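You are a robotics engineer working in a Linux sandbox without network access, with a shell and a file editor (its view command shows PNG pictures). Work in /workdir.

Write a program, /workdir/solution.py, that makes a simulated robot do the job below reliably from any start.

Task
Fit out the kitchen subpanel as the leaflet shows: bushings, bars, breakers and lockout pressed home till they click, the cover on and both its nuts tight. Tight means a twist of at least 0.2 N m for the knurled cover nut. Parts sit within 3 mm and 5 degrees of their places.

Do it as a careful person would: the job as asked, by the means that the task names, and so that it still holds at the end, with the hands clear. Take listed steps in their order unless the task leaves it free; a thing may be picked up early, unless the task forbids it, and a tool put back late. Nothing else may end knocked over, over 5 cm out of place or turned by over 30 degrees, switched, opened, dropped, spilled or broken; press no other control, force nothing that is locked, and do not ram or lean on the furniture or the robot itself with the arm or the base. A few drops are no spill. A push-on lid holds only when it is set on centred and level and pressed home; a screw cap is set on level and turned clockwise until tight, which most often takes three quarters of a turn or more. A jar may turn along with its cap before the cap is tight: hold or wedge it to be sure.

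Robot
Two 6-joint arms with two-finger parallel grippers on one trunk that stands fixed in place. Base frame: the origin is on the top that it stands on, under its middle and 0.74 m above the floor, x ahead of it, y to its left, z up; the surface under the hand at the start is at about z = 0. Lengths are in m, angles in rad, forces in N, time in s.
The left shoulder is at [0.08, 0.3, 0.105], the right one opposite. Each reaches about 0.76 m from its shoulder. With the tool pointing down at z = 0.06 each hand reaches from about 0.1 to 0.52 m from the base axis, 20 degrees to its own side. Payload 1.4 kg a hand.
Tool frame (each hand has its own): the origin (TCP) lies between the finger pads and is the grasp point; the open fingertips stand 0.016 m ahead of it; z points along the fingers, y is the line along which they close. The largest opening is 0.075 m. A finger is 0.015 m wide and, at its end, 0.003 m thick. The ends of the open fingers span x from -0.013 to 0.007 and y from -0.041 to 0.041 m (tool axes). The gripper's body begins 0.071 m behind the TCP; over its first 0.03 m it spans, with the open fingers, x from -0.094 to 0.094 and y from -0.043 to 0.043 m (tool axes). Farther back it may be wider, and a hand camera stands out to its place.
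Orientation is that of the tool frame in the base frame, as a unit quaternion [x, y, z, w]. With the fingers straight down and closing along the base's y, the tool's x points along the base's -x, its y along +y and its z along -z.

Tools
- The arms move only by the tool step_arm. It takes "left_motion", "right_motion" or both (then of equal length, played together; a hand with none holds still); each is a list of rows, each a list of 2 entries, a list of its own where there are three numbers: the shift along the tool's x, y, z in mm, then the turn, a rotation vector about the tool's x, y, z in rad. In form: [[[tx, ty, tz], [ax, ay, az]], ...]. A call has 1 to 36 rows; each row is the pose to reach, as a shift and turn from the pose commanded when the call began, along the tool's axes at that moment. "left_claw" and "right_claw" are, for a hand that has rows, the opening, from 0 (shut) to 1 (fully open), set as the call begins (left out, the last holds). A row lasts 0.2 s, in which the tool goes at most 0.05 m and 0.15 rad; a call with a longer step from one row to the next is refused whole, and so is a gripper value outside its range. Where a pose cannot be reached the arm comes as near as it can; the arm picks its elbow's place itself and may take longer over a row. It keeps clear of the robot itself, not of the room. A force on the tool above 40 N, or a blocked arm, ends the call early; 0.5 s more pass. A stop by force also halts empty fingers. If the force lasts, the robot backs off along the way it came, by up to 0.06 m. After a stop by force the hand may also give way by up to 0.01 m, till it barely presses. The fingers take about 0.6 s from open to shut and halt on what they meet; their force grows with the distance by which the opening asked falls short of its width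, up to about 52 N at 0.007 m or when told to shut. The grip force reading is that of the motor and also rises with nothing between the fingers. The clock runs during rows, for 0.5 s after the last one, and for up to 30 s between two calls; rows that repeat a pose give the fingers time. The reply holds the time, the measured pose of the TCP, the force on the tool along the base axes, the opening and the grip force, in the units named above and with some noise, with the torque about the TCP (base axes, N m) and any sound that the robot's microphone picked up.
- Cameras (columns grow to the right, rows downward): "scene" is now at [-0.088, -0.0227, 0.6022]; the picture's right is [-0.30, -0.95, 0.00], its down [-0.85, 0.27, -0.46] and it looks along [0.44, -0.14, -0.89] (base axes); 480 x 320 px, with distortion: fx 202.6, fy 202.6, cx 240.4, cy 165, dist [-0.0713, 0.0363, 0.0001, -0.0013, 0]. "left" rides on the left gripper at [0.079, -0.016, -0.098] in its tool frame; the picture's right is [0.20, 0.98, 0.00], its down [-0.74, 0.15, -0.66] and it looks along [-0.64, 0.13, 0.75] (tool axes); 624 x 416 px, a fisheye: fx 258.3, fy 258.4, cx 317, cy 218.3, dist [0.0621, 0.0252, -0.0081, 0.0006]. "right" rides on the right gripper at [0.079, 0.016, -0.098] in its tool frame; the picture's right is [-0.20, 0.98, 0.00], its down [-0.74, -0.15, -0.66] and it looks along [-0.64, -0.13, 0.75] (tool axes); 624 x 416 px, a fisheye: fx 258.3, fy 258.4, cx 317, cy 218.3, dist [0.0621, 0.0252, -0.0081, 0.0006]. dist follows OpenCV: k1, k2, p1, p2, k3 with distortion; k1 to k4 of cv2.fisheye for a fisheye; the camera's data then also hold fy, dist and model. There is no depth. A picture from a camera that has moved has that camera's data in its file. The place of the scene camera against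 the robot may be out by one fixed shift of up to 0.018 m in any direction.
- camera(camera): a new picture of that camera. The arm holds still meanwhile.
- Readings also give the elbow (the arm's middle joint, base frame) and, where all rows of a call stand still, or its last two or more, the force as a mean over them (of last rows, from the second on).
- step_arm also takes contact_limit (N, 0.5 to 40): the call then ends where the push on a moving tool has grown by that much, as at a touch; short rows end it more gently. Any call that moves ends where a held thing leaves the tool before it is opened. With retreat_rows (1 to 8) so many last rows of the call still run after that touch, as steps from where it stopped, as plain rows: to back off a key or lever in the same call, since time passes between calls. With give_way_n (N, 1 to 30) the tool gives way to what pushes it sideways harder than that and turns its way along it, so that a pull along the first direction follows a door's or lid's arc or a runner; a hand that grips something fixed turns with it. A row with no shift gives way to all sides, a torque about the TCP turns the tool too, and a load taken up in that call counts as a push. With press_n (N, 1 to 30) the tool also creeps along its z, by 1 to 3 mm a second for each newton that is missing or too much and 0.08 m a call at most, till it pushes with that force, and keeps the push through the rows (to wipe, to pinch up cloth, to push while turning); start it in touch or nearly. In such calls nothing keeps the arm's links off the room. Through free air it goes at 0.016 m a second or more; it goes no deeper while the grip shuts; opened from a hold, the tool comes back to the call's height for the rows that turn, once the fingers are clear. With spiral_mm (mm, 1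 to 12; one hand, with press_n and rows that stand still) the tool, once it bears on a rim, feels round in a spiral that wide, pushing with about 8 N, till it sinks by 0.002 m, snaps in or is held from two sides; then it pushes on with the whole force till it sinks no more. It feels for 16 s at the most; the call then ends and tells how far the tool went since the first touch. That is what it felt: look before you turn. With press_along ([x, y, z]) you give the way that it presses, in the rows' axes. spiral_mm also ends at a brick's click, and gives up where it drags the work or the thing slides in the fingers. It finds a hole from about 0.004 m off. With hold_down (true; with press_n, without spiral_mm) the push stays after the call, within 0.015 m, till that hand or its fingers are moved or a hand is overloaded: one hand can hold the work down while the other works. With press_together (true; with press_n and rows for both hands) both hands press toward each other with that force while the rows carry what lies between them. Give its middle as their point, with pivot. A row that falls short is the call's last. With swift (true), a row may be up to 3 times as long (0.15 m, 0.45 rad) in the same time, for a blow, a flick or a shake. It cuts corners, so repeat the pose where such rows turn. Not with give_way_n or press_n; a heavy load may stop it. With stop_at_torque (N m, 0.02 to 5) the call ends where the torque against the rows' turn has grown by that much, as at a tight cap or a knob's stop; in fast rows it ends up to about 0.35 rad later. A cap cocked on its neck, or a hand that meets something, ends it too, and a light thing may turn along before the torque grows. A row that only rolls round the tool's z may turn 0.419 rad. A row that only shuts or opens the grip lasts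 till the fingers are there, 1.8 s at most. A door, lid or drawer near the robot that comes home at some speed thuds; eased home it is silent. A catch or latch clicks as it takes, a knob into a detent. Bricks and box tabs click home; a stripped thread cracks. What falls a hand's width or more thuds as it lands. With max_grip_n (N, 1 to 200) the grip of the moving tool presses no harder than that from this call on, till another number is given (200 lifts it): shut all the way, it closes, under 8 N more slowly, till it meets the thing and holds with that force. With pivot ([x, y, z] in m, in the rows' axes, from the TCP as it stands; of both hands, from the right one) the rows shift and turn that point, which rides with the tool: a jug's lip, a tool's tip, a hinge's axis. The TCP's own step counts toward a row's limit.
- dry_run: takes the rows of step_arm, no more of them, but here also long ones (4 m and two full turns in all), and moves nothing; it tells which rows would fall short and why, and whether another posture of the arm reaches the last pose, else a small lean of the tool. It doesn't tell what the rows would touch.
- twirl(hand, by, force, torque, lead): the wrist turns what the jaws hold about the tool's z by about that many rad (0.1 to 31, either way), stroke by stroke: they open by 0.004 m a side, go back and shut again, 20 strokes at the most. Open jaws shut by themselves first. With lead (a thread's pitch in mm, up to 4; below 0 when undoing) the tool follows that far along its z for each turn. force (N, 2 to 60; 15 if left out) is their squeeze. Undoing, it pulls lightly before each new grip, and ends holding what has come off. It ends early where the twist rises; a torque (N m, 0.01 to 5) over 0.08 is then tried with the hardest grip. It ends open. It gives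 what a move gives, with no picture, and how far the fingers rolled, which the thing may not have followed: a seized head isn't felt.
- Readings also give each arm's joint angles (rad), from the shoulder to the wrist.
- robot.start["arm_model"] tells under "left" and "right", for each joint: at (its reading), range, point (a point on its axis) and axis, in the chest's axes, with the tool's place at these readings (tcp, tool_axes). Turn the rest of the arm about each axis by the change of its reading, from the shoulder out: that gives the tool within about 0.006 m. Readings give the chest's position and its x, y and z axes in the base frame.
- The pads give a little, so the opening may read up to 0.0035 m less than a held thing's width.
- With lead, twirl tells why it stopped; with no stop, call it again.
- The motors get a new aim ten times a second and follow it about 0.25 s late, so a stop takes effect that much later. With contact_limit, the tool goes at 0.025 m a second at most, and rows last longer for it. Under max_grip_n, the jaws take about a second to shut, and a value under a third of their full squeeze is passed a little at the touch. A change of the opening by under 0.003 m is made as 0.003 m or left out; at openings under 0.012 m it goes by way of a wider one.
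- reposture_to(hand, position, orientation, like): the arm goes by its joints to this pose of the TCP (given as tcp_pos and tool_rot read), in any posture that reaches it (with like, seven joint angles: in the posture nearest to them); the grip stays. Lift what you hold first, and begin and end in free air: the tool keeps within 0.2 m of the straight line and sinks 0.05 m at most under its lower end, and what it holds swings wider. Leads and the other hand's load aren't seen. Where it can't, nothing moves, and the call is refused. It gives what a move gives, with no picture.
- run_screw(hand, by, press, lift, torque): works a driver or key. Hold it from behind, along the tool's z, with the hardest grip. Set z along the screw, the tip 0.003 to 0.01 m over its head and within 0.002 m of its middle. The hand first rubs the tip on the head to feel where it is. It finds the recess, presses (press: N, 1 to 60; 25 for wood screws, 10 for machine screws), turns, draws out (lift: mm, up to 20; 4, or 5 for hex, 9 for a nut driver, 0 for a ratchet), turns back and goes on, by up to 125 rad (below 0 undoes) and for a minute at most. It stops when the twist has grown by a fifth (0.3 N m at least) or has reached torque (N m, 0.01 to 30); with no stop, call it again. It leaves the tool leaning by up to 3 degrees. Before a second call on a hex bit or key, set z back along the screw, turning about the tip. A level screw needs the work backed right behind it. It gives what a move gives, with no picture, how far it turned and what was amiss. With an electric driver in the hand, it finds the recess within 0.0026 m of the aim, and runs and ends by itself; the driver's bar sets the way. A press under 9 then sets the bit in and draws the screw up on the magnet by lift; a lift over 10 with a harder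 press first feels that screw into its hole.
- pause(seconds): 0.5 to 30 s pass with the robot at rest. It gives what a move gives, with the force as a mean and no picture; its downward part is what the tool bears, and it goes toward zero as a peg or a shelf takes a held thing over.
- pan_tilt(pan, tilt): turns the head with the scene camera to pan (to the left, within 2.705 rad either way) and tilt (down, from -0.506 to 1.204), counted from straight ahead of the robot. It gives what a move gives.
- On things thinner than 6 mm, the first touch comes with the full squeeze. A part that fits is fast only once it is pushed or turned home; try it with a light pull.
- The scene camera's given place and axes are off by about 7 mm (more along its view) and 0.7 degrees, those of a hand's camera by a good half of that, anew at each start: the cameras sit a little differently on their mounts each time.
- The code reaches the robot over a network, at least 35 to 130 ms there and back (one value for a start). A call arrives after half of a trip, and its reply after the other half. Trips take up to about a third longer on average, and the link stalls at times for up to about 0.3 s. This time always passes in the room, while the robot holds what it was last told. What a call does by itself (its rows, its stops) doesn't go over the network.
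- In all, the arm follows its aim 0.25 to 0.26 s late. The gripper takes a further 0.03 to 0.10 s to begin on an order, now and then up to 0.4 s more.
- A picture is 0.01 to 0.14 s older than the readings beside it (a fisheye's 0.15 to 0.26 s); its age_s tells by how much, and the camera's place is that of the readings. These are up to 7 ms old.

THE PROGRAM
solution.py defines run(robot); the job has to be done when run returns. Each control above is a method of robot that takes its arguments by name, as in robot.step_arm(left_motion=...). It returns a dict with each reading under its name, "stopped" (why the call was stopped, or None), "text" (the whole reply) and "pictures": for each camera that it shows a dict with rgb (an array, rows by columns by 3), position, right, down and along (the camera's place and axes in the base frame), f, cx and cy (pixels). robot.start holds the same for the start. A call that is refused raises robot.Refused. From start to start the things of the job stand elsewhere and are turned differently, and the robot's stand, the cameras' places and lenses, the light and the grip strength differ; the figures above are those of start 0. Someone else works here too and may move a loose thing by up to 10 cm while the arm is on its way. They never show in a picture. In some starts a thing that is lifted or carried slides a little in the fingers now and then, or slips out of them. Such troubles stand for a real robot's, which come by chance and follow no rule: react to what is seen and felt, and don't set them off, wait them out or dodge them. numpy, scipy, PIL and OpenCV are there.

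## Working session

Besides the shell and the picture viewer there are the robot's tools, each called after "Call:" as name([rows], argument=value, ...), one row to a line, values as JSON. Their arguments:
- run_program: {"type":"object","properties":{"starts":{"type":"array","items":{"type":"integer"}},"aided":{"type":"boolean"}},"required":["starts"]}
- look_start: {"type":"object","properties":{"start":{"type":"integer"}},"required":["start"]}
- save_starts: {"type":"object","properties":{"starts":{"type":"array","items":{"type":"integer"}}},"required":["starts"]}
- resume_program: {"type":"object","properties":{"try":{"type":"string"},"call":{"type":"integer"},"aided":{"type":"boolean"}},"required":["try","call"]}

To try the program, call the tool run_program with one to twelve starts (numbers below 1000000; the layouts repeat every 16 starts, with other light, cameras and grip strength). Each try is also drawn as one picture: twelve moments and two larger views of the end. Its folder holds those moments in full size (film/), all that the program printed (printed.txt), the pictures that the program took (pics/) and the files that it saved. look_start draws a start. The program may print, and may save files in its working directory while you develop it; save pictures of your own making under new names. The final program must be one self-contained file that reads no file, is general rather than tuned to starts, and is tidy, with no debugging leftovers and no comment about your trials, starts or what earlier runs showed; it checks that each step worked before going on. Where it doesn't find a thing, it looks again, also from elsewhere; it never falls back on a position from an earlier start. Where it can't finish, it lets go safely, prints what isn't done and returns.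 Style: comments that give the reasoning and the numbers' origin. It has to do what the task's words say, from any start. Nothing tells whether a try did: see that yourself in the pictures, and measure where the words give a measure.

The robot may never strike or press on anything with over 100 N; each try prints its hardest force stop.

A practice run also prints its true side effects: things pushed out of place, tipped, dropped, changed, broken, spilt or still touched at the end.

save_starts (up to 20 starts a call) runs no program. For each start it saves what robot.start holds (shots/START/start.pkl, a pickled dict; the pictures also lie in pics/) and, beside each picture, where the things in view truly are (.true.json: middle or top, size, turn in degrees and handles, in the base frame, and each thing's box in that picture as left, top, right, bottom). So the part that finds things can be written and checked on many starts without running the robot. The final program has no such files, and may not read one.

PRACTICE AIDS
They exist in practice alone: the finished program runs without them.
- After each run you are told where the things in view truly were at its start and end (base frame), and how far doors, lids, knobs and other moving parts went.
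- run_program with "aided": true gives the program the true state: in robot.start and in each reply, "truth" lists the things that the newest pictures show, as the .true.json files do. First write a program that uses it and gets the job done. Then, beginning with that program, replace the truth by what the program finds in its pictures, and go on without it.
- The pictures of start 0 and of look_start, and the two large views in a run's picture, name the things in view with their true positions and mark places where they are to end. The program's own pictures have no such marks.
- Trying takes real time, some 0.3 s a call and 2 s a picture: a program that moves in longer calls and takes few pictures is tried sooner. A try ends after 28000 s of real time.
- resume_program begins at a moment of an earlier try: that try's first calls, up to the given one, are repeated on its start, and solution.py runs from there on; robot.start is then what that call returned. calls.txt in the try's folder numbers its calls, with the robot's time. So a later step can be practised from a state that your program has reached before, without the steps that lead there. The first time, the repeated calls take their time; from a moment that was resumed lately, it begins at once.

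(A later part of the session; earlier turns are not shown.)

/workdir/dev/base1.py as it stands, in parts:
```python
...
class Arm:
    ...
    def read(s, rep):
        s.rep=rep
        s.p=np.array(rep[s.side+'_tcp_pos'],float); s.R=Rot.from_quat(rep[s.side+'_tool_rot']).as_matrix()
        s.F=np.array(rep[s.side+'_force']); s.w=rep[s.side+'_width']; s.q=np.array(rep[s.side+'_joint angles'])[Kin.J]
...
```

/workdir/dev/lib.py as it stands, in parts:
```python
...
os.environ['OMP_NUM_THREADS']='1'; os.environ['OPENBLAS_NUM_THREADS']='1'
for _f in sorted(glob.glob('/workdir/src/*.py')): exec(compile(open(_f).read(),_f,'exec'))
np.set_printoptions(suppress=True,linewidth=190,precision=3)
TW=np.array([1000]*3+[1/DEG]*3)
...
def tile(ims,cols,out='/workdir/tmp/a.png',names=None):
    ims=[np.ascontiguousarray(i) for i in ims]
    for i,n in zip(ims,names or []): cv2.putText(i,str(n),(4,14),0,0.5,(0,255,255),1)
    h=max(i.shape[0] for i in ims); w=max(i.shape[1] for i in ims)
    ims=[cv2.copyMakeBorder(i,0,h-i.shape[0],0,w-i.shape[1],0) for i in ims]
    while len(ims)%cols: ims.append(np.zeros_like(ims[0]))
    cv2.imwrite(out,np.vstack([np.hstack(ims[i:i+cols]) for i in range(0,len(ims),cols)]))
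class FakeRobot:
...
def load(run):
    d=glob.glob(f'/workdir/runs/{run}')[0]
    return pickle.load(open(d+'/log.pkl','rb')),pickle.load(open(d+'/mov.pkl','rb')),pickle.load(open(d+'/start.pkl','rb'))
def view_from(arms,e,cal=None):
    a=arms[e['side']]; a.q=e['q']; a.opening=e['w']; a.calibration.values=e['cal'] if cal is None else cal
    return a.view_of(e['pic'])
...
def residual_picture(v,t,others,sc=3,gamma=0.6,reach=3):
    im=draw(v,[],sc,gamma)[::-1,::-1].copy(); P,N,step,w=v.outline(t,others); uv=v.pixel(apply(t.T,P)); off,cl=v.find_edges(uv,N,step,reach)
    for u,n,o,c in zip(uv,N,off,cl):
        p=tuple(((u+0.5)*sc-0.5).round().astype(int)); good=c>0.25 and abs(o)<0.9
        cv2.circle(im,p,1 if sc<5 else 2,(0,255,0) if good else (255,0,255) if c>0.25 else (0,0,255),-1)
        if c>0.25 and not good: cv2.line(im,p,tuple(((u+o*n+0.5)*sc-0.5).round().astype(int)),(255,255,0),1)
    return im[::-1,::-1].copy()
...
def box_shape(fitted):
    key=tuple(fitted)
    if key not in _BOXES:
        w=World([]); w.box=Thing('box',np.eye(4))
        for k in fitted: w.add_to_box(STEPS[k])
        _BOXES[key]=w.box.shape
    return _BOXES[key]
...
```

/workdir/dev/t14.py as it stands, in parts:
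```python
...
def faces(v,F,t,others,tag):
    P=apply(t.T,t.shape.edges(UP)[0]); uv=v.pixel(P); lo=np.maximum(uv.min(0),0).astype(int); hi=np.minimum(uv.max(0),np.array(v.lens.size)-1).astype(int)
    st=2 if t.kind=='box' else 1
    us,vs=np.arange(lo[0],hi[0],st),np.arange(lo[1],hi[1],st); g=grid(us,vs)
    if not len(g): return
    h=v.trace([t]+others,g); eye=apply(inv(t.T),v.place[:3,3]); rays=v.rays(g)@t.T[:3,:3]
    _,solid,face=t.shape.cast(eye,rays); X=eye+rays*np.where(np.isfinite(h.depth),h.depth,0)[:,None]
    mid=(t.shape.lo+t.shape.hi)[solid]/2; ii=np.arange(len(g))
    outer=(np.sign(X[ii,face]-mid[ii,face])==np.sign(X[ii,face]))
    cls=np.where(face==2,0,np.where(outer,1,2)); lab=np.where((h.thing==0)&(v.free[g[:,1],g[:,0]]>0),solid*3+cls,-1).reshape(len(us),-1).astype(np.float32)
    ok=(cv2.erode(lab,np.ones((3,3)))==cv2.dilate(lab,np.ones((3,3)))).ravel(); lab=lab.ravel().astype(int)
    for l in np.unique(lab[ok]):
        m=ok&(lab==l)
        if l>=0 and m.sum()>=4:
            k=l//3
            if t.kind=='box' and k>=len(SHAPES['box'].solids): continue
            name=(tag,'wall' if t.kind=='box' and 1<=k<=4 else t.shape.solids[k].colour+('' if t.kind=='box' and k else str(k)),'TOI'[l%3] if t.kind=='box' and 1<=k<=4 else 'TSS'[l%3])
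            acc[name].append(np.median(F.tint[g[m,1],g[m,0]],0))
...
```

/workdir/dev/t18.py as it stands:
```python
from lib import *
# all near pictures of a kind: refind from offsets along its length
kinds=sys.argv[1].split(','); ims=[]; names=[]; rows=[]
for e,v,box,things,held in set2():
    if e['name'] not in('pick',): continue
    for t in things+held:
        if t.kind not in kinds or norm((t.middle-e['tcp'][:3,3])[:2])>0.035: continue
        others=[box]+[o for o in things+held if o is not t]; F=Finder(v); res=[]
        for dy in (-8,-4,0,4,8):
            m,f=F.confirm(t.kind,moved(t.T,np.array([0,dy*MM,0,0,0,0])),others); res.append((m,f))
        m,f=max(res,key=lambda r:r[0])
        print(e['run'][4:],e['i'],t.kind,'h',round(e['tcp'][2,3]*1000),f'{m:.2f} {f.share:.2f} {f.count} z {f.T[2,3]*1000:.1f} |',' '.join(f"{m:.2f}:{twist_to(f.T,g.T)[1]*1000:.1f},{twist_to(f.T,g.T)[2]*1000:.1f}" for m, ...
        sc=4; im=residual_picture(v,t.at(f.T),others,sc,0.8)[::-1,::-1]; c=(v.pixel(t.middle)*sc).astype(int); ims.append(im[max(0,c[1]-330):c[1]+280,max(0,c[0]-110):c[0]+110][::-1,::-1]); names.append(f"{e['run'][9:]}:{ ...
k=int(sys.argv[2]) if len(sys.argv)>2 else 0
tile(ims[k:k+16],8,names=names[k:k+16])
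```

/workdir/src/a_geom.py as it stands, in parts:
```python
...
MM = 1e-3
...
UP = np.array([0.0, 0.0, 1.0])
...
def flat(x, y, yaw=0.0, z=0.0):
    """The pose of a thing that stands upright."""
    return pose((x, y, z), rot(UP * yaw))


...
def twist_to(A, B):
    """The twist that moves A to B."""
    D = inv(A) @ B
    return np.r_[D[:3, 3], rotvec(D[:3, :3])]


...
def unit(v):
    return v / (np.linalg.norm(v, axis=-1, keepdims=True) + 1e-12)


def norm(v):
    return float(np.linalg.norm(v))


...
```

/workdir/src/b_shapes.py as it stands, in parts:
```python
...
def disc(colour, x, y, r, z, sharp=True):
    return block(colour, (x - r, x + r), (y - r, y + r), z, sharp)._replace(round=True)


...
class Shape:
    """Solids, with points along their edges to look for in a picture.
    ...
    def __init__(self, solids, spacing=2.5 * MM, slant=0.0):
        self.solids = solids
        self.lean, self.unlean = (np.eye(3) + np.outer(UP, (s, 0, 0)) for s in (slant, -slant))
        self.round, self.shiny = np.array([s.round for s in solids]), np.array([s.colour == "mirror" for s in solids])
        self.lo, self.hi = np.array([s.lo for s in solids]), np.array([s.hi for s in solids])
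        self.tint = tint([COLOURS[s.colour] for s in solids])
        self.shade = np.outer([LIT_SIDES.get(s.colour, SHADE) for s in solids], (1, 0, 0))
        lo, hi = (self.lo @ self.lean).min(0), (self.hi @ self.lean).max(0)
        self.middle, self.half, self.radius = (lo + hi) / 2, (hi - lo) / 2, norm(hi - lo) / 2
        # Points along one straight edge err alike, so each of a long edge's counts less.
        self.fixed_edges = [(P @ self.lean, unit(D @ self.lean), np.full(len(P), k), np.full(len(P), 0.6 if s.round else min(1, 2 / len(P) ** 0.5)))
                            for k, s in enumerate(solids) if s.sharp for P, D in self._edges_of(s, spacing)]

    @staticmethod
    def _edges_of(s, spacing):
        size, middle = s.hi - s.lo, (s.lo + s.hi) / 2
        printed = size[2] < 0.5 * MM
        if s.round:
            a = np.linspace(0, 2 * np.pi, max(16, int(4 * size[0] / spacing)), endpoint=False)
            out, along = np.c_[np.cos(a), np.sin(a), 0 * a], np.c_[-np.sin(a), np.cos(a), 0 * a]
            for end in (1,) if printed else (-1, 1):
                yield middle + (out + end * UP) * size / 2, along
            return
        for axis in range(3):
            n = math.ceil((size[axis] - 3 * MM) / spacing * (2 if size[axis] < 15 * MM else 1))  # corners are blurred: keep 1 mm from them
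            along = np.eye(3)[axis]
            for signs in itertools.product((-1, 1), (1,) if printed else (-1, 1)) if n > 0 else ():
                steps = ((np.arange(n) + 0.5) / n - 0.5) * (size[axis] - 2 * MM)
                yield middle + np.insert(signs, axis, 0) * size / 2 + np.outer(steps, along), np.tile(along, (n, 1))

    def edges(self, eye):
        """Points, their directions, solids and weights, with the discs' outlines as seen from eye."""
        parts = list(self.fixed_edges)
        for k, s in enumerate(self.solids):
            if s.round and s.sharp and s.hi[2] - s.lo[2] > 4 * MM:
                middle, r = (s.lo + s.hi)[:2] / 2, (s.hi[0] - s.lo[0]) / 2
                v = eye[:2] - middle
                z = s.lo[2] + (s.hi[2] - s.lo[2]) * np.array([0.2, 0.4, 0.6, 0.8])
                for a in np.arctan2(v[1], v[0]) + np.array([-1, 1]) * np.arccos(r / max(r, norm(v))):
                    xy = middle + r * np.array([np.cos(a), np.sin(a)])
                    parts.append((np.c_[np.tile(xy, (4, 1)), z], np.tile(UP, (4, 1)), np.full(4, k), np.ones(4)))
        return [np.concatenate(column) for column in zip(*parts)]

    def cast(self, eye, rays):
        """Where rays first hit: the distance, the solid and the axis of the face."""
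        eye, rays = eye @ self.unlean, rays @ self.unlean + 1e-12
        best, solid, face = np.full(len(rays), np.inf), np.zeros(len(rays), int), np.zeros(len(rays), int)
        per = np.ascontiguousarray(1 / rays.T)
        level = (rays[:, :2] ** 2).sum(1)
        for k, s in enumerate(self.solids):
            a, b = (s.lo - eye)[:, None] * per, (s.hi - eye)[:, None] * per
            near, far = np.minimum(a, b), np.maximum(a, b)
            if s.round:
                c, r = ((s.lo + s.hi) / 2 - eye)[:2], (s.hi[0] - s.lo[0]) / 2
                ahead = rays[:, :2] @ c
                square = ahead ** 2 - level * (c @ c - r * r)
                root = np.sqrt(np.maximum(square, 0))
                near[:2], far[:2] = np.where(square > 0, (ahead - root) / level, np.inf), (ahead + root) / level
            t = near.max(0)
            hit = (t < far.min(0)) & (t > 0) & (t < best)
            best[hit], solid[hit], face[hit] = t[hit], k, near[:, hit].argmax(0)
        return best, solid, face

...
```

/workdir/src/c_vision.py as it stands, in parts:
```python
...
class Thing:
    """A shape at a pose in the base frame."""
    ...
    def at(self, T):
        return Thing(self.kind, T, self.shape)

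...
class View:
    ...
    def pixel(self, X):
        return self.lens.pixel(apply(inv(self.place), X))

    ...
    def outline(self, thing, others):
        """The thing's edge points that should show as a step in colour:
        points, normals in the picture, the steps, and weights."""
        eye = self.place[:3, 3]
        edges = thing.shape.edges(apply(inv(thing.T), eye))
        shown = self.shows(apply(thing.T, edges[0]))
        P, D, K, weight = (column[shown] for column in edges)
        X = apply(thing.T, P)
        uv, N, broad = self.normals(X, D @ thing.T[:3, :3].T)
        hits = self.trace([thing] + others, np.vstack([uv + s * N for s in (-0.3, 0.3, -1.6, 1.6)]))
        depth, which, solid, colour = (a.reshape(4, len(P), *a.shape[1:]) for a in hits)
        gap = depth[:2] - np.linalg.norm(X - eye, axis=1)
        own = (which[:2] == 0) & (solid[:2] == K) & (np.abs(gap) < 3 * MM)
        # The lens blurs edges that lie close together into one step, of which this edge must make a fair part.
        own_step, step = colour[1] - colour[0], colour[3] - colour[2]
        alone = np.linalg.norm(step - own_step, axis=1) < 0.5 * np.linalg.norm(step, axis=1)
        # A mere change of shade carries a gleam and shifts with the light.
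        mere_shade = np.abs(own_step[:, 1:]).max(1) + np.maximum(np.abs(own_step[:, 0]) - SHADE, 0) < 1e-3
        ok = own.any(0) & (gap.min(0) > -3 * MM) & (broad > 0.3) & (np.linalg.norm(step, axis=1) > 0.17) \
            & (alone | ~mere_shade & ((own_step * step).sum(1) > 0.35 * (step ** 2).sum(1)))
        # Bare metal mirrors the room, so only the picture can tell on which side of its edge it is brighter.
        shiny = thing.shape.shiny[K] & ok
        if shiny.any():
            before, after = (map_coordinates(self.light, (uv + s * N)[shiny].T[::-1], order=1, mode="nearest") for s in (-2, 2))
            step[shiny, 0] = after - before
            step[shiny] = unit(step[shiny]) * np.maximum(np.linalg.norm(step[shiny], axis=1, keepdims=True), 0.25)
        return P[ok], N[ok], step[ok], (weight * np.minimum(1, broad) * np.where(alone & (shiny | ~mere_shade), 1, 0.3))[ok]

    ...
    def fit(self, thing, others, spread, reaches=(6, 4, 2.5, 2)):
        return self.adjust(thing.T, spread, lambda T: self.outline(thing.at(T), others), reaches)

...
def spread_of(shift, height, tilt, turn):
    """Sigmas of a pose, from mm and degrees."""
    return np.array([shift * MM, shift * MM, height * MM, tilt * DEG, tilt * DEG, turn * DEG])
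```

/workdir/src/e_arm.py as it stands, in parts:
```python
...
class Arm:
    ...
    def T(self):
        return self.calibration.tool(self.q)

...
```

View /workdir/tmp/a.png

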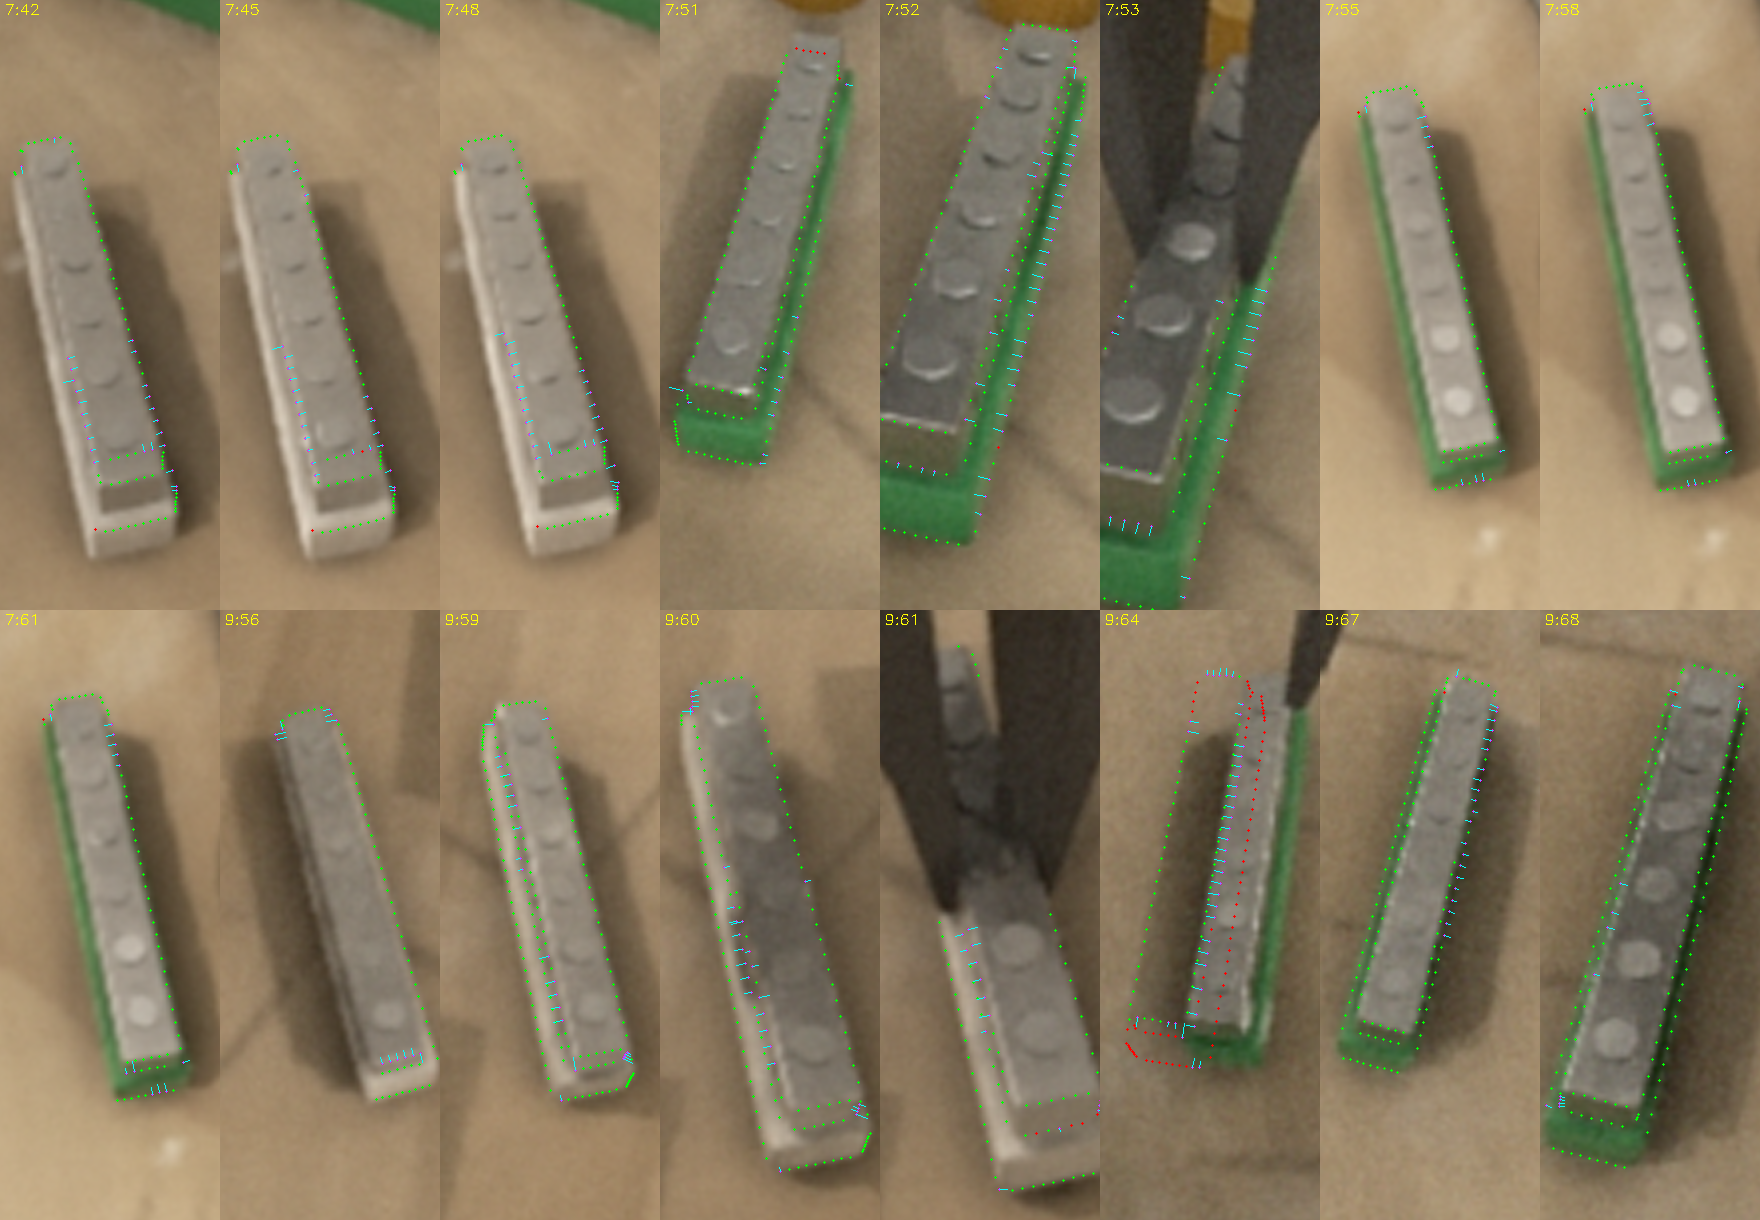

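```bash
cd /workdir && python - <<'EOF'
p='src/b_shapes.py'; s=open(p).read()
old=s[s.index('        # Points along one straight edge err alike'):s.index('    def cast(self')]
new='''        # Points along one straight edge err alike, so each of a long edge's counts less.
        rows = [(P, D, np.full(len(P), k), np.full(len(P), 0.6 if s.round else min(1, 2 / len(P) ** 0.5)), faces)
                for k, s in enumerate(solids) for P, D, faces in self._edges_of(s, spacing)]
        P, D, K, weight, faces = (np.concatenate(column) for column in zip(*rows))
        sharp = np.array([s.sharp for s in solids])[K]
        self.points = P @ self.lean
        self.fixed_edges = (self.points[sharp], unit(D @ self.lean)[sharp], K[sharp], weight[sharp])
        self.faces = faces[sharp] @ self.unlean.T

    @staticmethod
    def _edges_of(s, spacing):
        """Each edge's points, directions, and the normals of the two faces that meet in it."""
        size, middle = s.hi - s.lo, (s.lo + s.hi) / 2
        printed = size[2] < 0.5 * MM
        if s.round:
            a = np.linspace(0, 2 * np.pi, max(16, int(4 * size[0] / spacing)), endpoint=False)
            out, along = np.c_[np.cos(a), np.sin(a), 0 * a], np.c_[-np.sin(a), np.cos(a), 0 * a]
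            for end in (1,) if printed else (-1, 1):
                yield middle + (out + end * UP) * size / 2, along, np.stack([out, 0 * out + end * UP], 1)
            return
        for axis in range(3):
            length, along = size[axis] - 2 * MM, np.eye(3)[axis]  # corners are blurred: keep 1 mm from them
            n = int(length / spacing * (1.7 if length < 13 * MM else 1))
            for signs in itertools.product((-1, 1), (1,) if printed else (-1, 1)) if n > 0 else ():
                corner, steps = np.insert(signs, axis, 0), ((np.arange(n) + 0.5) / n - 0.5) * length
                yield (middle + corner * size / 2 + np.outer(steps, along), np.tile(along, (n, 1)),
                       np.tile(np.delete(np.diag(corner), axis, 0), (n, 1, 1)))

    def edges(self, eye):
        """Points, their directions, solids and weights on the edges that face the eye, the discs' outlines included."""
        front = np.einsum("nfk,nk->nf", self.faces, eye - self.fixed_edges[0]).max(1) > 0
        parts = [[column[front] for column in self.fixed_edges]]
        for k, s in enumerate(self.solids):
            if s.round and s.sharp and s.hi[2] - s.lo[2] > 4 * MM:
                middle, r = (s.lo + s.hi)[:2] / 2, (s.hi[0] - s.lo[0]) / 2
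                v = eye[:2] - middle
                z = s.lo[2] + (s.hi[2] - s.lo[2]) * np.array([0.2, 0.4, 0.6, 0.8])
                for a in np.arctan2(v[1], v[0]) + np.array([-1, 1]) * np.arccos(r / max(r, norm(v))):
                    xy = middle + r * np.array([np.cos(a), np.sin(a)])
                    parts.append((np.c_[np.tile(xy, (4, 1)), z], np.tile(UP, (4, 1)), np.full(4, k), np.ones(4)))
        return [np.concatenate(column) for column in zip(*parts)]

'''
s=s.replace(old,new); open(p,'w').write(s)
p='src/c_vision.py'; s=open(p).read()
s=s.replace('''        gap = depth[:2] - np.linalg.norm(X - eye, axis=1)
        own = (which[:2] == 0) & (solid[:2] == K) & (np.abs(gap) < 3 * MM)
''','''        own = (which[:2] == 0) & (solid[:2] == K)
        hidden = ~own & (depth[:2] < np.linalg.norm(X - eye, axis=1) - 3 * MM)
''').replace("ok = own.any(0) & (gap.min(0) > -3 * MM) &","ok = own.any(0) & ~hidden.any(0) &")
open(p,'w').write(s)
import glob
for p in glob.glob('src/*.py'):
    s=open(p).read()
    if '.edges(UP)[0]' in s: print(p); open(p,'w').write(s.replace('.edges(UP)[0]','.points'))
EOF
cd dev; python t18.py neutral,ground | cut -c1-130
```

```text
src/e_arm.py
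src/c_vision2.py
start7 42 neutral h 110 0.74 0.74 140 z -9.9 | 0.62:-5.7,3.9 0.74:0.0,0.0 0.66:-3.2,8.7 0.54:3.9,10.3 0.54:3.9,10.3
start7 45 neutral h 108 0.74 0.75 142 z -11.1 | 0.53:-6.9,6.0 0.74:0.0,0.0 0.65:-4.1,10.5 0.35:4.8,9.1 0.26:4.4,9.7
start7 48 neutral h 109 0.85 0.90 142 z -4.8 | 0.85:0.0,0.0 0.78:6.5,-5.7 0.63:3.1,4.2 0.50:10.7,4.7 0.51:10.8,4.6
start7 51 ground h 98 0.72 0.82 145 z -7.4 | 0.72:0.0,0.0 0.48:5.6,1.2 0.16:10.8,-0.3 0.11:13.0,-0.1 0.11:13.2,0.2
start7 52 ground h 48 0.67 0.78 162 z 1.6 | 0.67:0.0,0.0 0.66:0.0,0.0 0.23:6.6,4.2 0.13:7.3,-1.5 0.00:12.2,-2.6
start7 53 ground h 35 0.64 0.74 87 z 2.3 | 0.24:-9.0,-2.2 0.25:-10.6,-4.8 0.64:0.0,0.0 0.63:-0.8,-0.2 0.12:6.3,0.4
start7 55 ground h 106 0.65 0.85 129 z 1.2 | 0.11:-6.4,-3.1 0.65:0.0,0.0 0.65:0.0,-0.0 0.64:0.3,-0.5 0.51:7.7,-11.3
start7 58 ground h 105 0.64 0.87 129 z 1.8 | 0.12:-6.2,-4.3 0.63:-0.1,0.2 0.63:-0.1,0.1 0.64:0.0,0.0 0.49:7.6,-11.2
start7 61 ground h 104 0.62 0.86 129 z 1.1 | 0.10:-6.8,-3.3 0.62:-0.0,0.1 0.62:-0.1,0.1 0.62:0.0,0.0 0.49:7.6,-11.3
start9 56 neutral h 106 0.65 0.80 129 z -3.0 | 0.20:-7.3,2.8 0.65:0.0,0.0 0.63:0.0,-0.0 0.63:-0.1,-0.4 0.07:7.4,10.6
start9 59 neutral h 106 0.87 0.89 159 z -3.2 | 0.69:-6.1,7.6 0.76:-6.1,8.1 0.87:-0.0,0.0 0.87:0.0,0.0 0.70:4.8,0.9
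start9 60 neutral h 52 0.79 0.82 151 z -4.7 | 0.59:-7.2,7.9 0.69:-3.0,3.2 0.79:0.0,0.0 0.69:6.9,-6.8 0.57:8.4,1.8
start9 61 neutral h 28 0.67 0.78 84 z -2.9 | 0.31:-8.0,-0.6 0.36:-5.8,-2.0 0.67:0.0,0.0 0.58:4.6,-1.9 0.48:7.1,-1.7
start9 64 ground h 105 0.00 0.31 163 z -1.6 | 0.00:0.0,0.0 0.00:0.1,0.3 0.00:6.9,-1.3 0.00:11.0,-4.8 0.00:11.7,-3.9
start9 67 ground h 99 0.70 0.92 164 z -2.7 | 0.00:-10.5,-3.9 0.09:-7.1,-3.2 0.69:-0.1,0.1 0.69:-0.0,0.1 0.70:0.0,0.0
start9 68 ground h 49 0.72 0.95 150 z -1.3 | 0.04:-7.8,-0.2 0.72:0.0,0.0 0.72:0.0,-0.0 0.66:3.3,-3.2 0.16:10.3,-0.7
start9 69 ground h 29 0.43 0.81 74 z -0.6 | 0.00:-7.9,-5.0 0.03:-2.3,-4.4 0.41:-0.1,0.1 0.43:0.0,0.0 0.08:8.7,-7.2
start9 71 ground h 106 0.44 0.62 127 z -1.1 | 0.36:-4.7,-6.7 0.44:0.0,0.0 0.39:3.0,4.4 0.42:2.4,-0.9 0.03:11.1,3.2
start9 72 ground h 53 0.45 0.65 138 z 3.4 | 0.32:-13.3,-13.5 0.42:-8.5,-8.7 0.45:0.0,0.0 0.45:0.0,0.1 0.13:3.8,-5.1
start9 75 ground h 106 0.52 0.76 129 z -2.0 | 0.46:-2.7,-3.9 0.52:0.0,0.0 0.50:3.3,4.9 0.51:3.4,5.0 0.04:11.0,3.8
start10 37 neutral h 103 0.89 0.96 181 z -0.4 | 0.78:-4.6,-2.2 0.89:-0.0,-0.1 0.89:-0.0,-0.1 0.89:0.0,0.0 0.68:5.0,-1.4
start10 38 neutral h 54 0.70 0.86 143 z -0.1 | 0.54:-5.2,0.5 0.70:0.0,0.0 0.70:0.0,0.0 0.70:0.0,0.0 0.27:5.0,1.4
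start10 39 neutral h 106 0.76 0.78 140 z 0.9 | 0.76:-0.0,-0.1 0.76:-0.0,-0.0 0.76:0.0,0.0 0.65:2.3,5.4 0.51:7.0,2.0
start10 40 neutral h 55 0.65 0.75 147 z 0.7 | 0.29:-9.8,2.1 0.64:-0.1,-0.2 0.63:-0.1,-0.2 0.65:0.0,0.0 0.47:5.8,2.4
start10 41 neutral h 36 0.65 0.85 59 z 0.9 | 0.23:-5.4,0.8 0.44:-3.5,0.6 0.65:0.0,0.0 0.07:4.9,7.1 0.12:5.5,2.6
start10 47 neutral h 111 0.86 0.90 120 z 0.6 | 0.65:-3.3,3.1 0.86:0.0,0.0 0.86:0.0,0.1 0.86:0.0,0.1 0.67:5.1,11.9
start10 50 neutral h 110 0.88 0.93 120 z 0.3 | 0.86:-3.9,-8.8 0.86:-3.9,-8.8 0.88:0.0,0.0 0.87:0.0,0.0 0.57:5.1,0.6
start10 53 ground h 104 0.60 0.91 129 z -2.8 | 0.59:-2.8,-4.0 0.60:0.0,0.0 0.59:0.1,0.2 0.22:4.3,-0.9 0.01:10.5,-1.0
start10 56 ground h 103 0.66 0.92 130 z -2.8 | 0.42:-6.1,-8.8 0.66:0.0,0.0 0.66:0.0,0.1 0.24:4.1,-2.7 0.00:10.0,-2.5
start10 59 ground h 104 0.70 0.95 130 z -3.3 | 0.36:-6.4,-7.2 0.68:-0.0,0.1 0.70:0.0,0.0 0.69:0.0,0.0 0.03:9.2,-1.6
start10 36 neutral h 106 0.89 0.93 175 z -1.6 | 0.78:-5.0,-1.7 0.89:0.0,0.0 0.87:0.0,0.1 0.86:-0.0,-0.1 0.66:8.6,-0.4
start10 37 neutral h 51 0.67 0.78 143 z -2.6 | 0.57:-5.2,1.5 0.64:0.1,0.5 0.67:0.0,0.0 0.41:4.3,5.6 0.45:5.3,0.1
start10 38 neutral h 104 0.77 0.79 151 z -0.4 | 0.75:-0.0,-0.1 0.76:-0.0,-0.0 0.77:0.0,0.0 0.77:0.0,0.0 0.60:5.0,0.0
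start10 39 neutral h 55 0.74 0.88 175 z -2.4 | 0.59:-3.2,4.3 0.70:-0.0,0.6 0.73:-0.0,-0.0 0.74:0.0,0.0 0.34:5.3,9.7
start10 40 neutral h 32 0.60 0.80 60 z -1.9 | 0.16:-6.1,-0.3 0.26:-3.5,2.1 0.60:0.0,0.0 0.11:4.4,5.0 0.10:7.8,-1.2
```

```bash
cd /workdir/dev && sed -i 's/for dy in (-8,-4,0,4,8)/for dy in (-12,-9,-6,-3,0,3,6,9,12)/' t18.py && python t18.py neutral,ground 15 > /dev/null && echo ok
```

```text
ok
```

View /workdir/tmp/a.png

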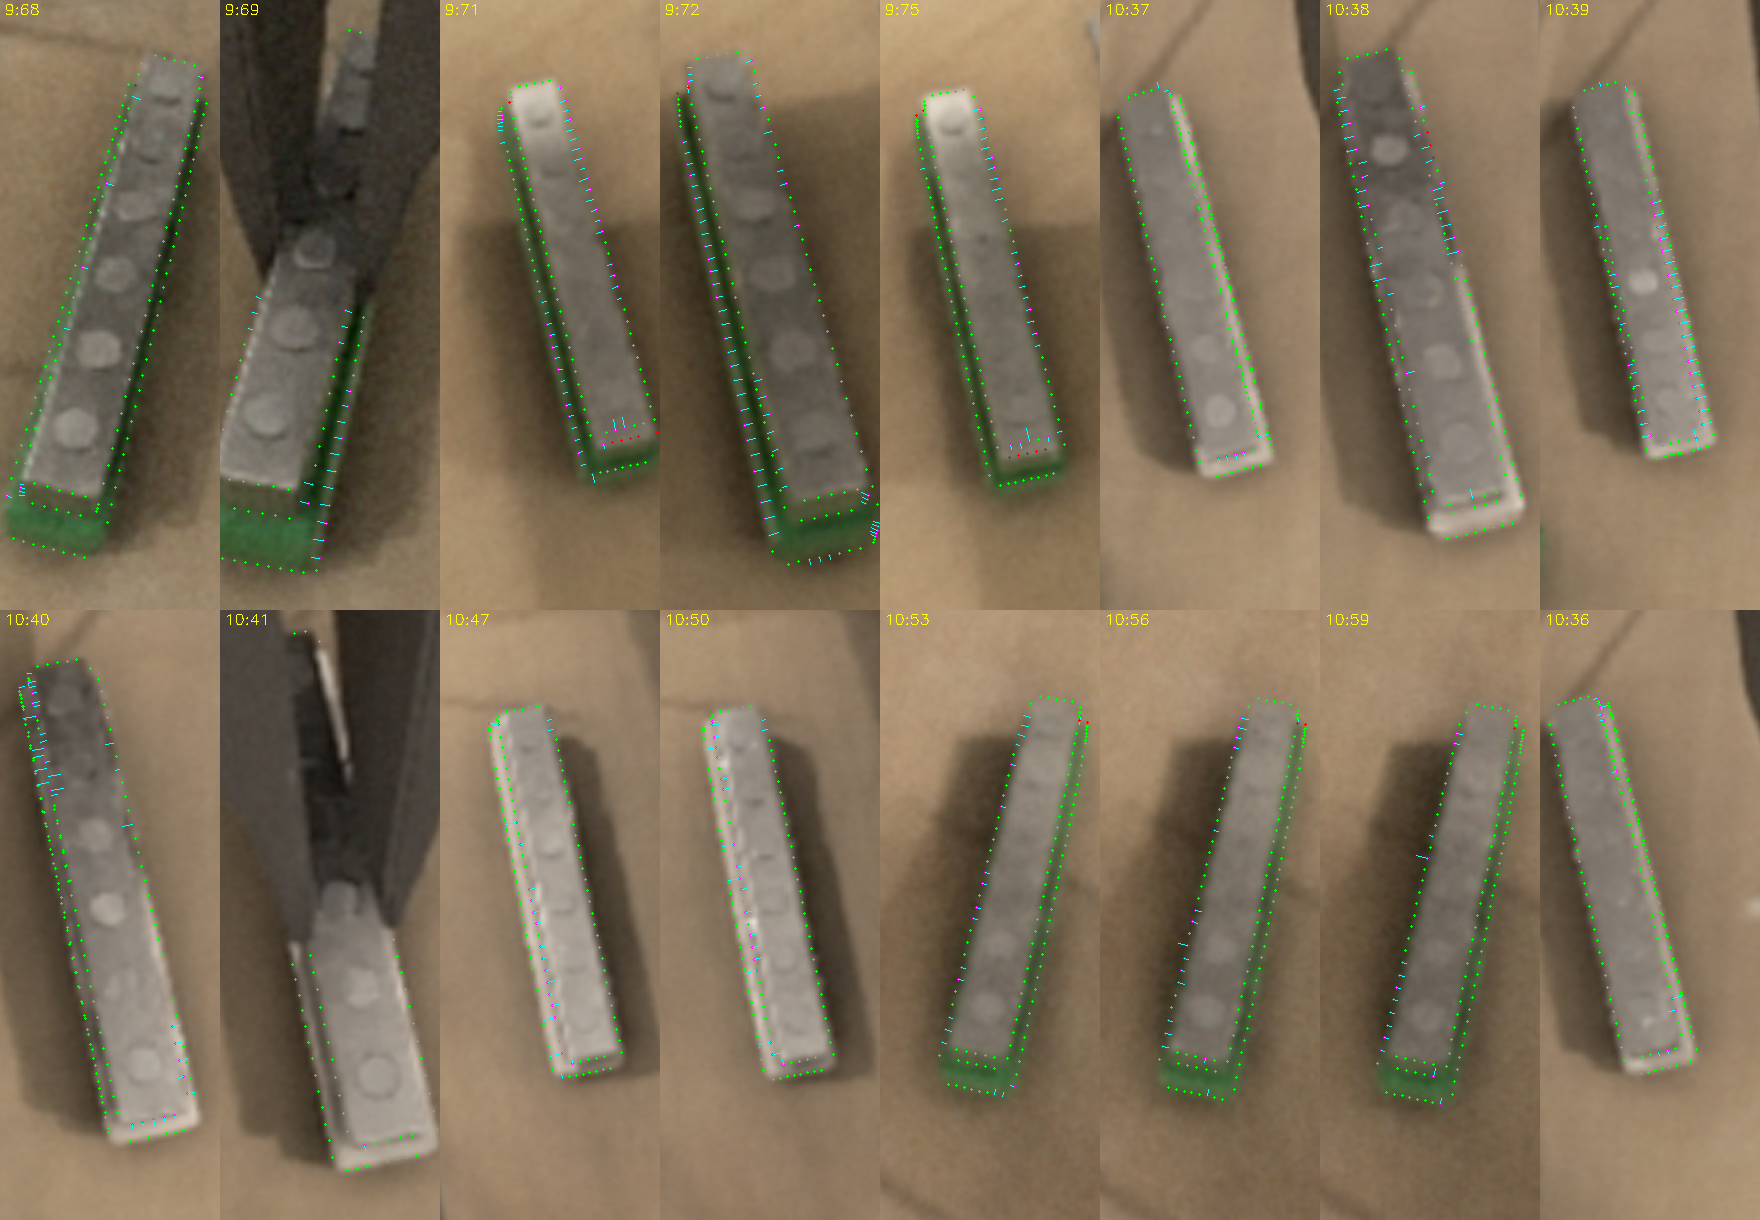

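```bash
cd /workdir/dev && cat > t19.py <<'EOF'
from lib import *
log,mov,st=load('011_start7'); arms={k:Arm(FakeRobot(st),k) for k in ('left','right')}
box=Thing('box',log[0]['things'][0][1],box_shape([0,1,2,3,6,7,8,9,10,11,12,13])); ims=[]
for i,z in zip((2,4,6,8,10,12,14),(70.7,70.05,69.4,68.75,68.1,67.4,66.75)):
    v=view_from(arms,log[i]); f=v.fit(box,[],spread_of(6,6,1.5,1.5),(8,5,3,2,2)); b=box.at(f.T); out=[]
    for r,h in ((12.9,13.7),(12.5,13.7),(12.9,14),(12.2,14)):
        sh=Shape([disc("brass",0,0,r,(0,h)),disc("bore",0,0,2.8,(h,h+.05))]); T=f.T@flat(-.03,.119,0,z*MM)
        g=v.fit(Thing('nut',T,sh),[b],spread_of(6,6,1,10),(7,5,3,2,2)); out.append(f"{g.share:.2f} {(twist_to(T,g.T)*TW)[:3].round(1)}")
        if r==12.9 and h==13.7:
            sc=7; im=residual_picture(v,Thing('nut',T,sh),[b],sc,0.8)[::-1,::-1]; c=(v.pixel(T[:3,3]+UP*.007)*sc).astype(int); ims.append(im[c[1]-260:c[1]+260,c[0]-260:c[0]+260][::-1,::-1])
    print(i,round(f.share,2),f.count,*out)
tile(ims[::3],3)
EOF
python t19.py
```

```text
2 0.56 331 0.87 [-1.1 -2.3 -2.2] 0.86 [-1.2 -0.   0.6] 0.84 [-1.1 -2.5 -2.7] 0.82 [-1.3  1.6  2.3]
4 0.62 311 0.81 [-1.1 -2.8 -2.7] 0.83 [-1.2 -0.5  0.1] 0.79 [-1.1 -3.2 -3.3] 0.88 [-1.2  0.6  1.2]
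6 0.64 309 0.85 [-1.1 -2.3 -2.1] 0.82 [-1.2 -0.1  0.5] 0.85 [-1.1 -2.7 -2.8] 0.83 [-1.3  1.2  2. ]
8 0.61 308 0.82 [-1.3 -2.8 -2.9] 0.82 [-1.4 -0.6 -0.2] 0.82 [-1.3 -3.2 -3.5] 0.82 [-1.5  0.5  0.9]
10 0.6 299 0.83 [-1.2 -2.4 -2.3] 0.81 [-1.3 -0.1  0.5] 0.81 [-1.1 -3.  -3.2] 0.79 [-1.3  1.1  1.7]
12 0.62 301 0.75 [-0.7 -1.4 -2.2] 0.78 [-0.8  0.7  0.4] 0.82 [-0.6 -1.9 -2.9] 0.70 [-0.9  2.5  2.1]
14 0.64 296 0.75 [-0.5 -1.3 -2.4] 0.80 [-0.6  0.1 -0.6] 0.76 [-0.6 -0.9 -2.4] 0.76 [-0.7  1.8  1.1]
```

View /workdir/tmp/a.png

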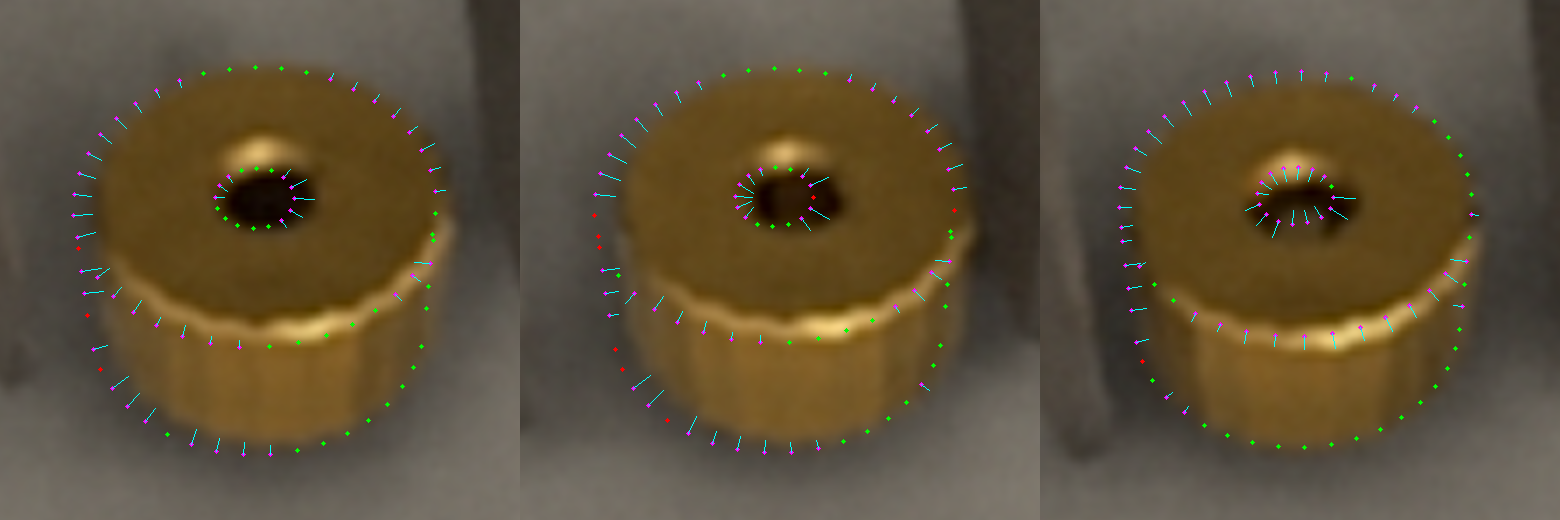

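```bash
cd /workdir && grep -ho "'heard[^']*'" runs/*/dev.txt | sort | uniq -c; grep -h "note" runs/*/dev.txt | grep -v "heard: snap'\]$" | sed -e 's/^\[[^]]*\]//' | cut -c1-250 | sort | uniq -c | sort -rn | head -20; grep -h -B2 -A6 "pop" runs/010*/dev.txt | cut -c1-150 | head -50
```

```text
      2 'heard: pop'
     49 'heard: snap'
     11    note right None ["right joints allow a turn about the tool's z of: [2.094, -2.094]"]
      7    note left None ["left joints allow a turn about the tool's z of: [2.269, -1.92]"]
      5    note left None ["left joints allow a turn about the tool's z of: [2.094, -1.92]"]
      4    note right None ["right joints allow a turn about the tool's z of: [1.92, -2.269]"]
      4    note left None ["left joints allow a turn about the tool's z of: [2.094, -2.094]"]
      3    note left None ["left joints allow a turn about the tool's z of: [2.443, -1.745]"]
      2    note right the grip shut on nothing ['fingers rolled: 0.035', 'strokes: 2', 'stopped: the grip shut on nothing']
      2    note right stopped in row 3 (right hand): the held thing left the tool; the commanded pose is now the measured one ['stopped in row 3 (right hand): the held thing left the tool; the commanded pose is now the measured one']
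      2    note right None ['heard: pop']
      2    note right None ["right joints allow a turn about the tool's z of: [3.316, -0.873]"]
      2    note right None ["right joints allow a turn about the tool's z of: [1.571, -2.793]"]
      2    note right None ["right joints allow a turn about the tool's z of: [0.873, -3.316]"]
      2    note left None ["left joints allow a turn about the tool's z of: [2.967, -1.047]"]
      2    note left None ["left joints allow a turn about the tool's z of: [2.618, -1.571]"]
      2    note left None ["left joints allow a turn about the tool's z of: [1.222, -2.967]"]
      1    note right the jaws are shut, and hold nothing ['fingers rolled: 0.0', 'strokes: 0', 'stopped: the jaws are shut, and hold nothing']
      1    note right the grip shut on nothing ['fingers rolled: 1.745', 'strokes: 2', 'stopped: the grip shut on nothing']
      1    note right the arm has no room for the strokes ['fingers rolled: 1.798', 'strokes: 5', 'stopped: the arm has no room for the strokes']
      1    note right the arm has no room for the strokes ['fingers rolled: 0.052', 'strokes: 3', 'stopped: the arm has no room for the strokes']
      1    note right stopped in row 9 (right hand): the torque grew by the amount asked; the commanded pose is now the measured one ['stopped in row 9 (right hand): the torque grew by the amount asked; the commanded pose is now the measured one']
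[288s p45 m109]   spiral [-0.5  2.2  6.   1.4 -0.6 -0.2] [-0.9  0.   0.6]
[288s p45 m109] TROUBLE the neutral doesn't go in
[290s p46 m110]   note right None ['heard: pop']
[290s p46 m110]   set down at [ 0.14 -0.2   0.  ] 180 0.45
[294s p47 m111]     held 548 0.66 [ 0.   0.  -1.4] 0.67 [ 0.   0.  -1.4] 9.1
[294s p47 m111]     see main 0.38 0.81 124 0.35 [ 2.3 -5.2  1.4 -0.2 -0.6 -2.6]
[301s p47 m113]   down [0.4 4.2 4.4 0.5 0.  0.2] [0.4 0.3 2.9]
[306s p48 m116]     see main 0.48 0.8 145 0.35 [ 3.4 -4.4  0.9  0.  -0.7 -1. ]
[306s p48 m116] TROUBLE the neutral isn't where it was
--
[531s p94 m230]   note right None ['heard: snap']
[531s p94 m230]   press 14 [-11.4   2.8  78.8] [ 0.3 -1.6 14.9] 11.4
[536s p94 m233]   note right None ['heard: pop']
[536s p95 m233]     box 0.58 905 [ 0.3 -0.4 -2.  -0.7 -0.1  0.1]
[536s p95 m233]   check 0.77 165 [-0.1 -1.1  4.7 -1.3 -0.5 -1.5]
[536s p95 m233]   DONE yellow snaps 1
[536s p95 m233] ===== 8 blue cpu 55
[540s p96 m234]     see yellow 0.0 1.0 26 0.28 [ 3.1 -4.   1.  -0.1  0.2 -1. ]
[540s p96 m234]   pick right blue 34 [-0.8  0.4  2.3  0.   0.  -0.1] z -0.1 cost 0.28 lean 0.0 0.0
```

```bash
cd /workdir/dev && python - <<'EOF'
from lib import *
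log,mov,st=load('010_start9'); a=Arm(FakeRobot(st),'right')
for i in range(224,234):
    m=mov[i]; r=m['rep']; print(i+1,{k:v for k,v in m['args'].items() if k!='press_along'},(m['T'][:3,3]*1000).round(1),((np.array(r['right_tcp_pos'])-m['aim'][:3,3])*1000).round(1),r['right_force'],r['right_width'],m['extra'])
EOF
grep -A14 "===== 7" ../runs/010_start9/dev.txt | tail -5; sed -n '/^\[496s/,/^\[531s/p' ../runs/010_start9/dev.txt | grep -vE "held|box" | cut -c1-150
```

```text
225 {'right_motion': 1} [ 366.1 -165.8  107.6] [-2.1 -0.5  0.3] [-5.4, -2.5, -3.8] 0.0112 []
226 {'right_motion': 1} [ 367.1 -166.8  107.6] [-1.7 -1.1 -0.9] [-3.7, -0.7, -2.8] 0.0112 []
227 {'right_motion': 1} [ 367.8 -166.3  108.8] [-0.8 -1.  -0.9] [0.7, -0.4, -2.7] 0.0112 []
228 {'right_motion': 15, 'press_n': 5} [ 366.8 -166.2   98.8] [ -1.9  -1.  -10.9] [2.9, 2.3, 6.6] 0.0112 []
229 {'right_motion': 5, 'press_n': 10, 'spiral_mm': 4.5} [ 366.4 -162.4   97.8] [-2.4  3.1  1. ] [-4.8, -2.4, 9.4] 0.0112 ['the right tool went since the first touch: [0.0, 0.0026, -0.0001]']
230 {'right_motion': 7, 'press_n': 14} [ 365.2 -163.4   96.1] [-3.6  2.1  0.9] [0.3, -1.6, 14.9] 0.0114 ['heard: snap']
231 {'right_motion': 6, 'press_n': 3} [ 365.7 -163.2   96.9] [-3.2  2.2  5. ] [-5.3, -3.7, 3.5] 0.0114 []
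232 {'right_motion': 5, 'right_claw': 0.23199999999999998} [ 368.4 -160.9   95.1] [-0.4  4.6 -0.8] [-1.0, -0.8, 1.3] 0.0176 []
233 {'right_motion': 5} [ 375.7 -152.8  118. ] [ 5.6  7.3 -2.6] [-1.4, -0.7, -1.5] 0.0174 ['heard: pop']
234 {'right_motion': 13, 'right_claw': 0.6} [ 311.5 -430.8  102.5] [-2.8  2.  -1.1] [3.0, -0.7, 0.5] 0.0453 []
[502s p92 m219]     SLID 4.1
[502s p92 m219]     box 0.67 904 [0.9 0.1 0.7 0.1 0.  0.1]
[502s p92 m219]   align yellow 16 [ 0.2 -2.6 -4.5 -1.6  0.2 -0.1]
[505s p93 m223]     held 782 0.73 [0.2 3.2 3.8] 0.73 [0.1 3.4 3.7] 11.2
[505s p93 m223]     SLID 4.1
[496s p91 m214]     SLID 4.0
[496s p91 m214]   align yellow 62 [-4.1  0.9 -0.8  1.6  2.8  0.6]
[502s p92 m219]     SLID 4.1
[502s p92 m219]   align yellow 16 [ 0.2 -2.6 -4.5 -1.6  0.2 -0.1]
[505s p93 m223]     SLID 4.1
[505s p93 m223]   align yellow 16 [0.4 0.4 4.1 1.1 0.1 0.2]
[512s p93 m228]   lowered [ 0.   0.2  5.7  0.2 -0.1 -0.1] [2.9 2.3 6.6]
[529s p94 m229]   note right None ['the right tool went since the first touch: [0.0, 0.0026, -0.0001]']
[529s p94 m229]   spiral [-1.6  1.7  4.6 -1.5  0.9  0.3] [-4.8 -2.4  9.4]
[531s p94 m230]   note right None ['heard: snap']
```

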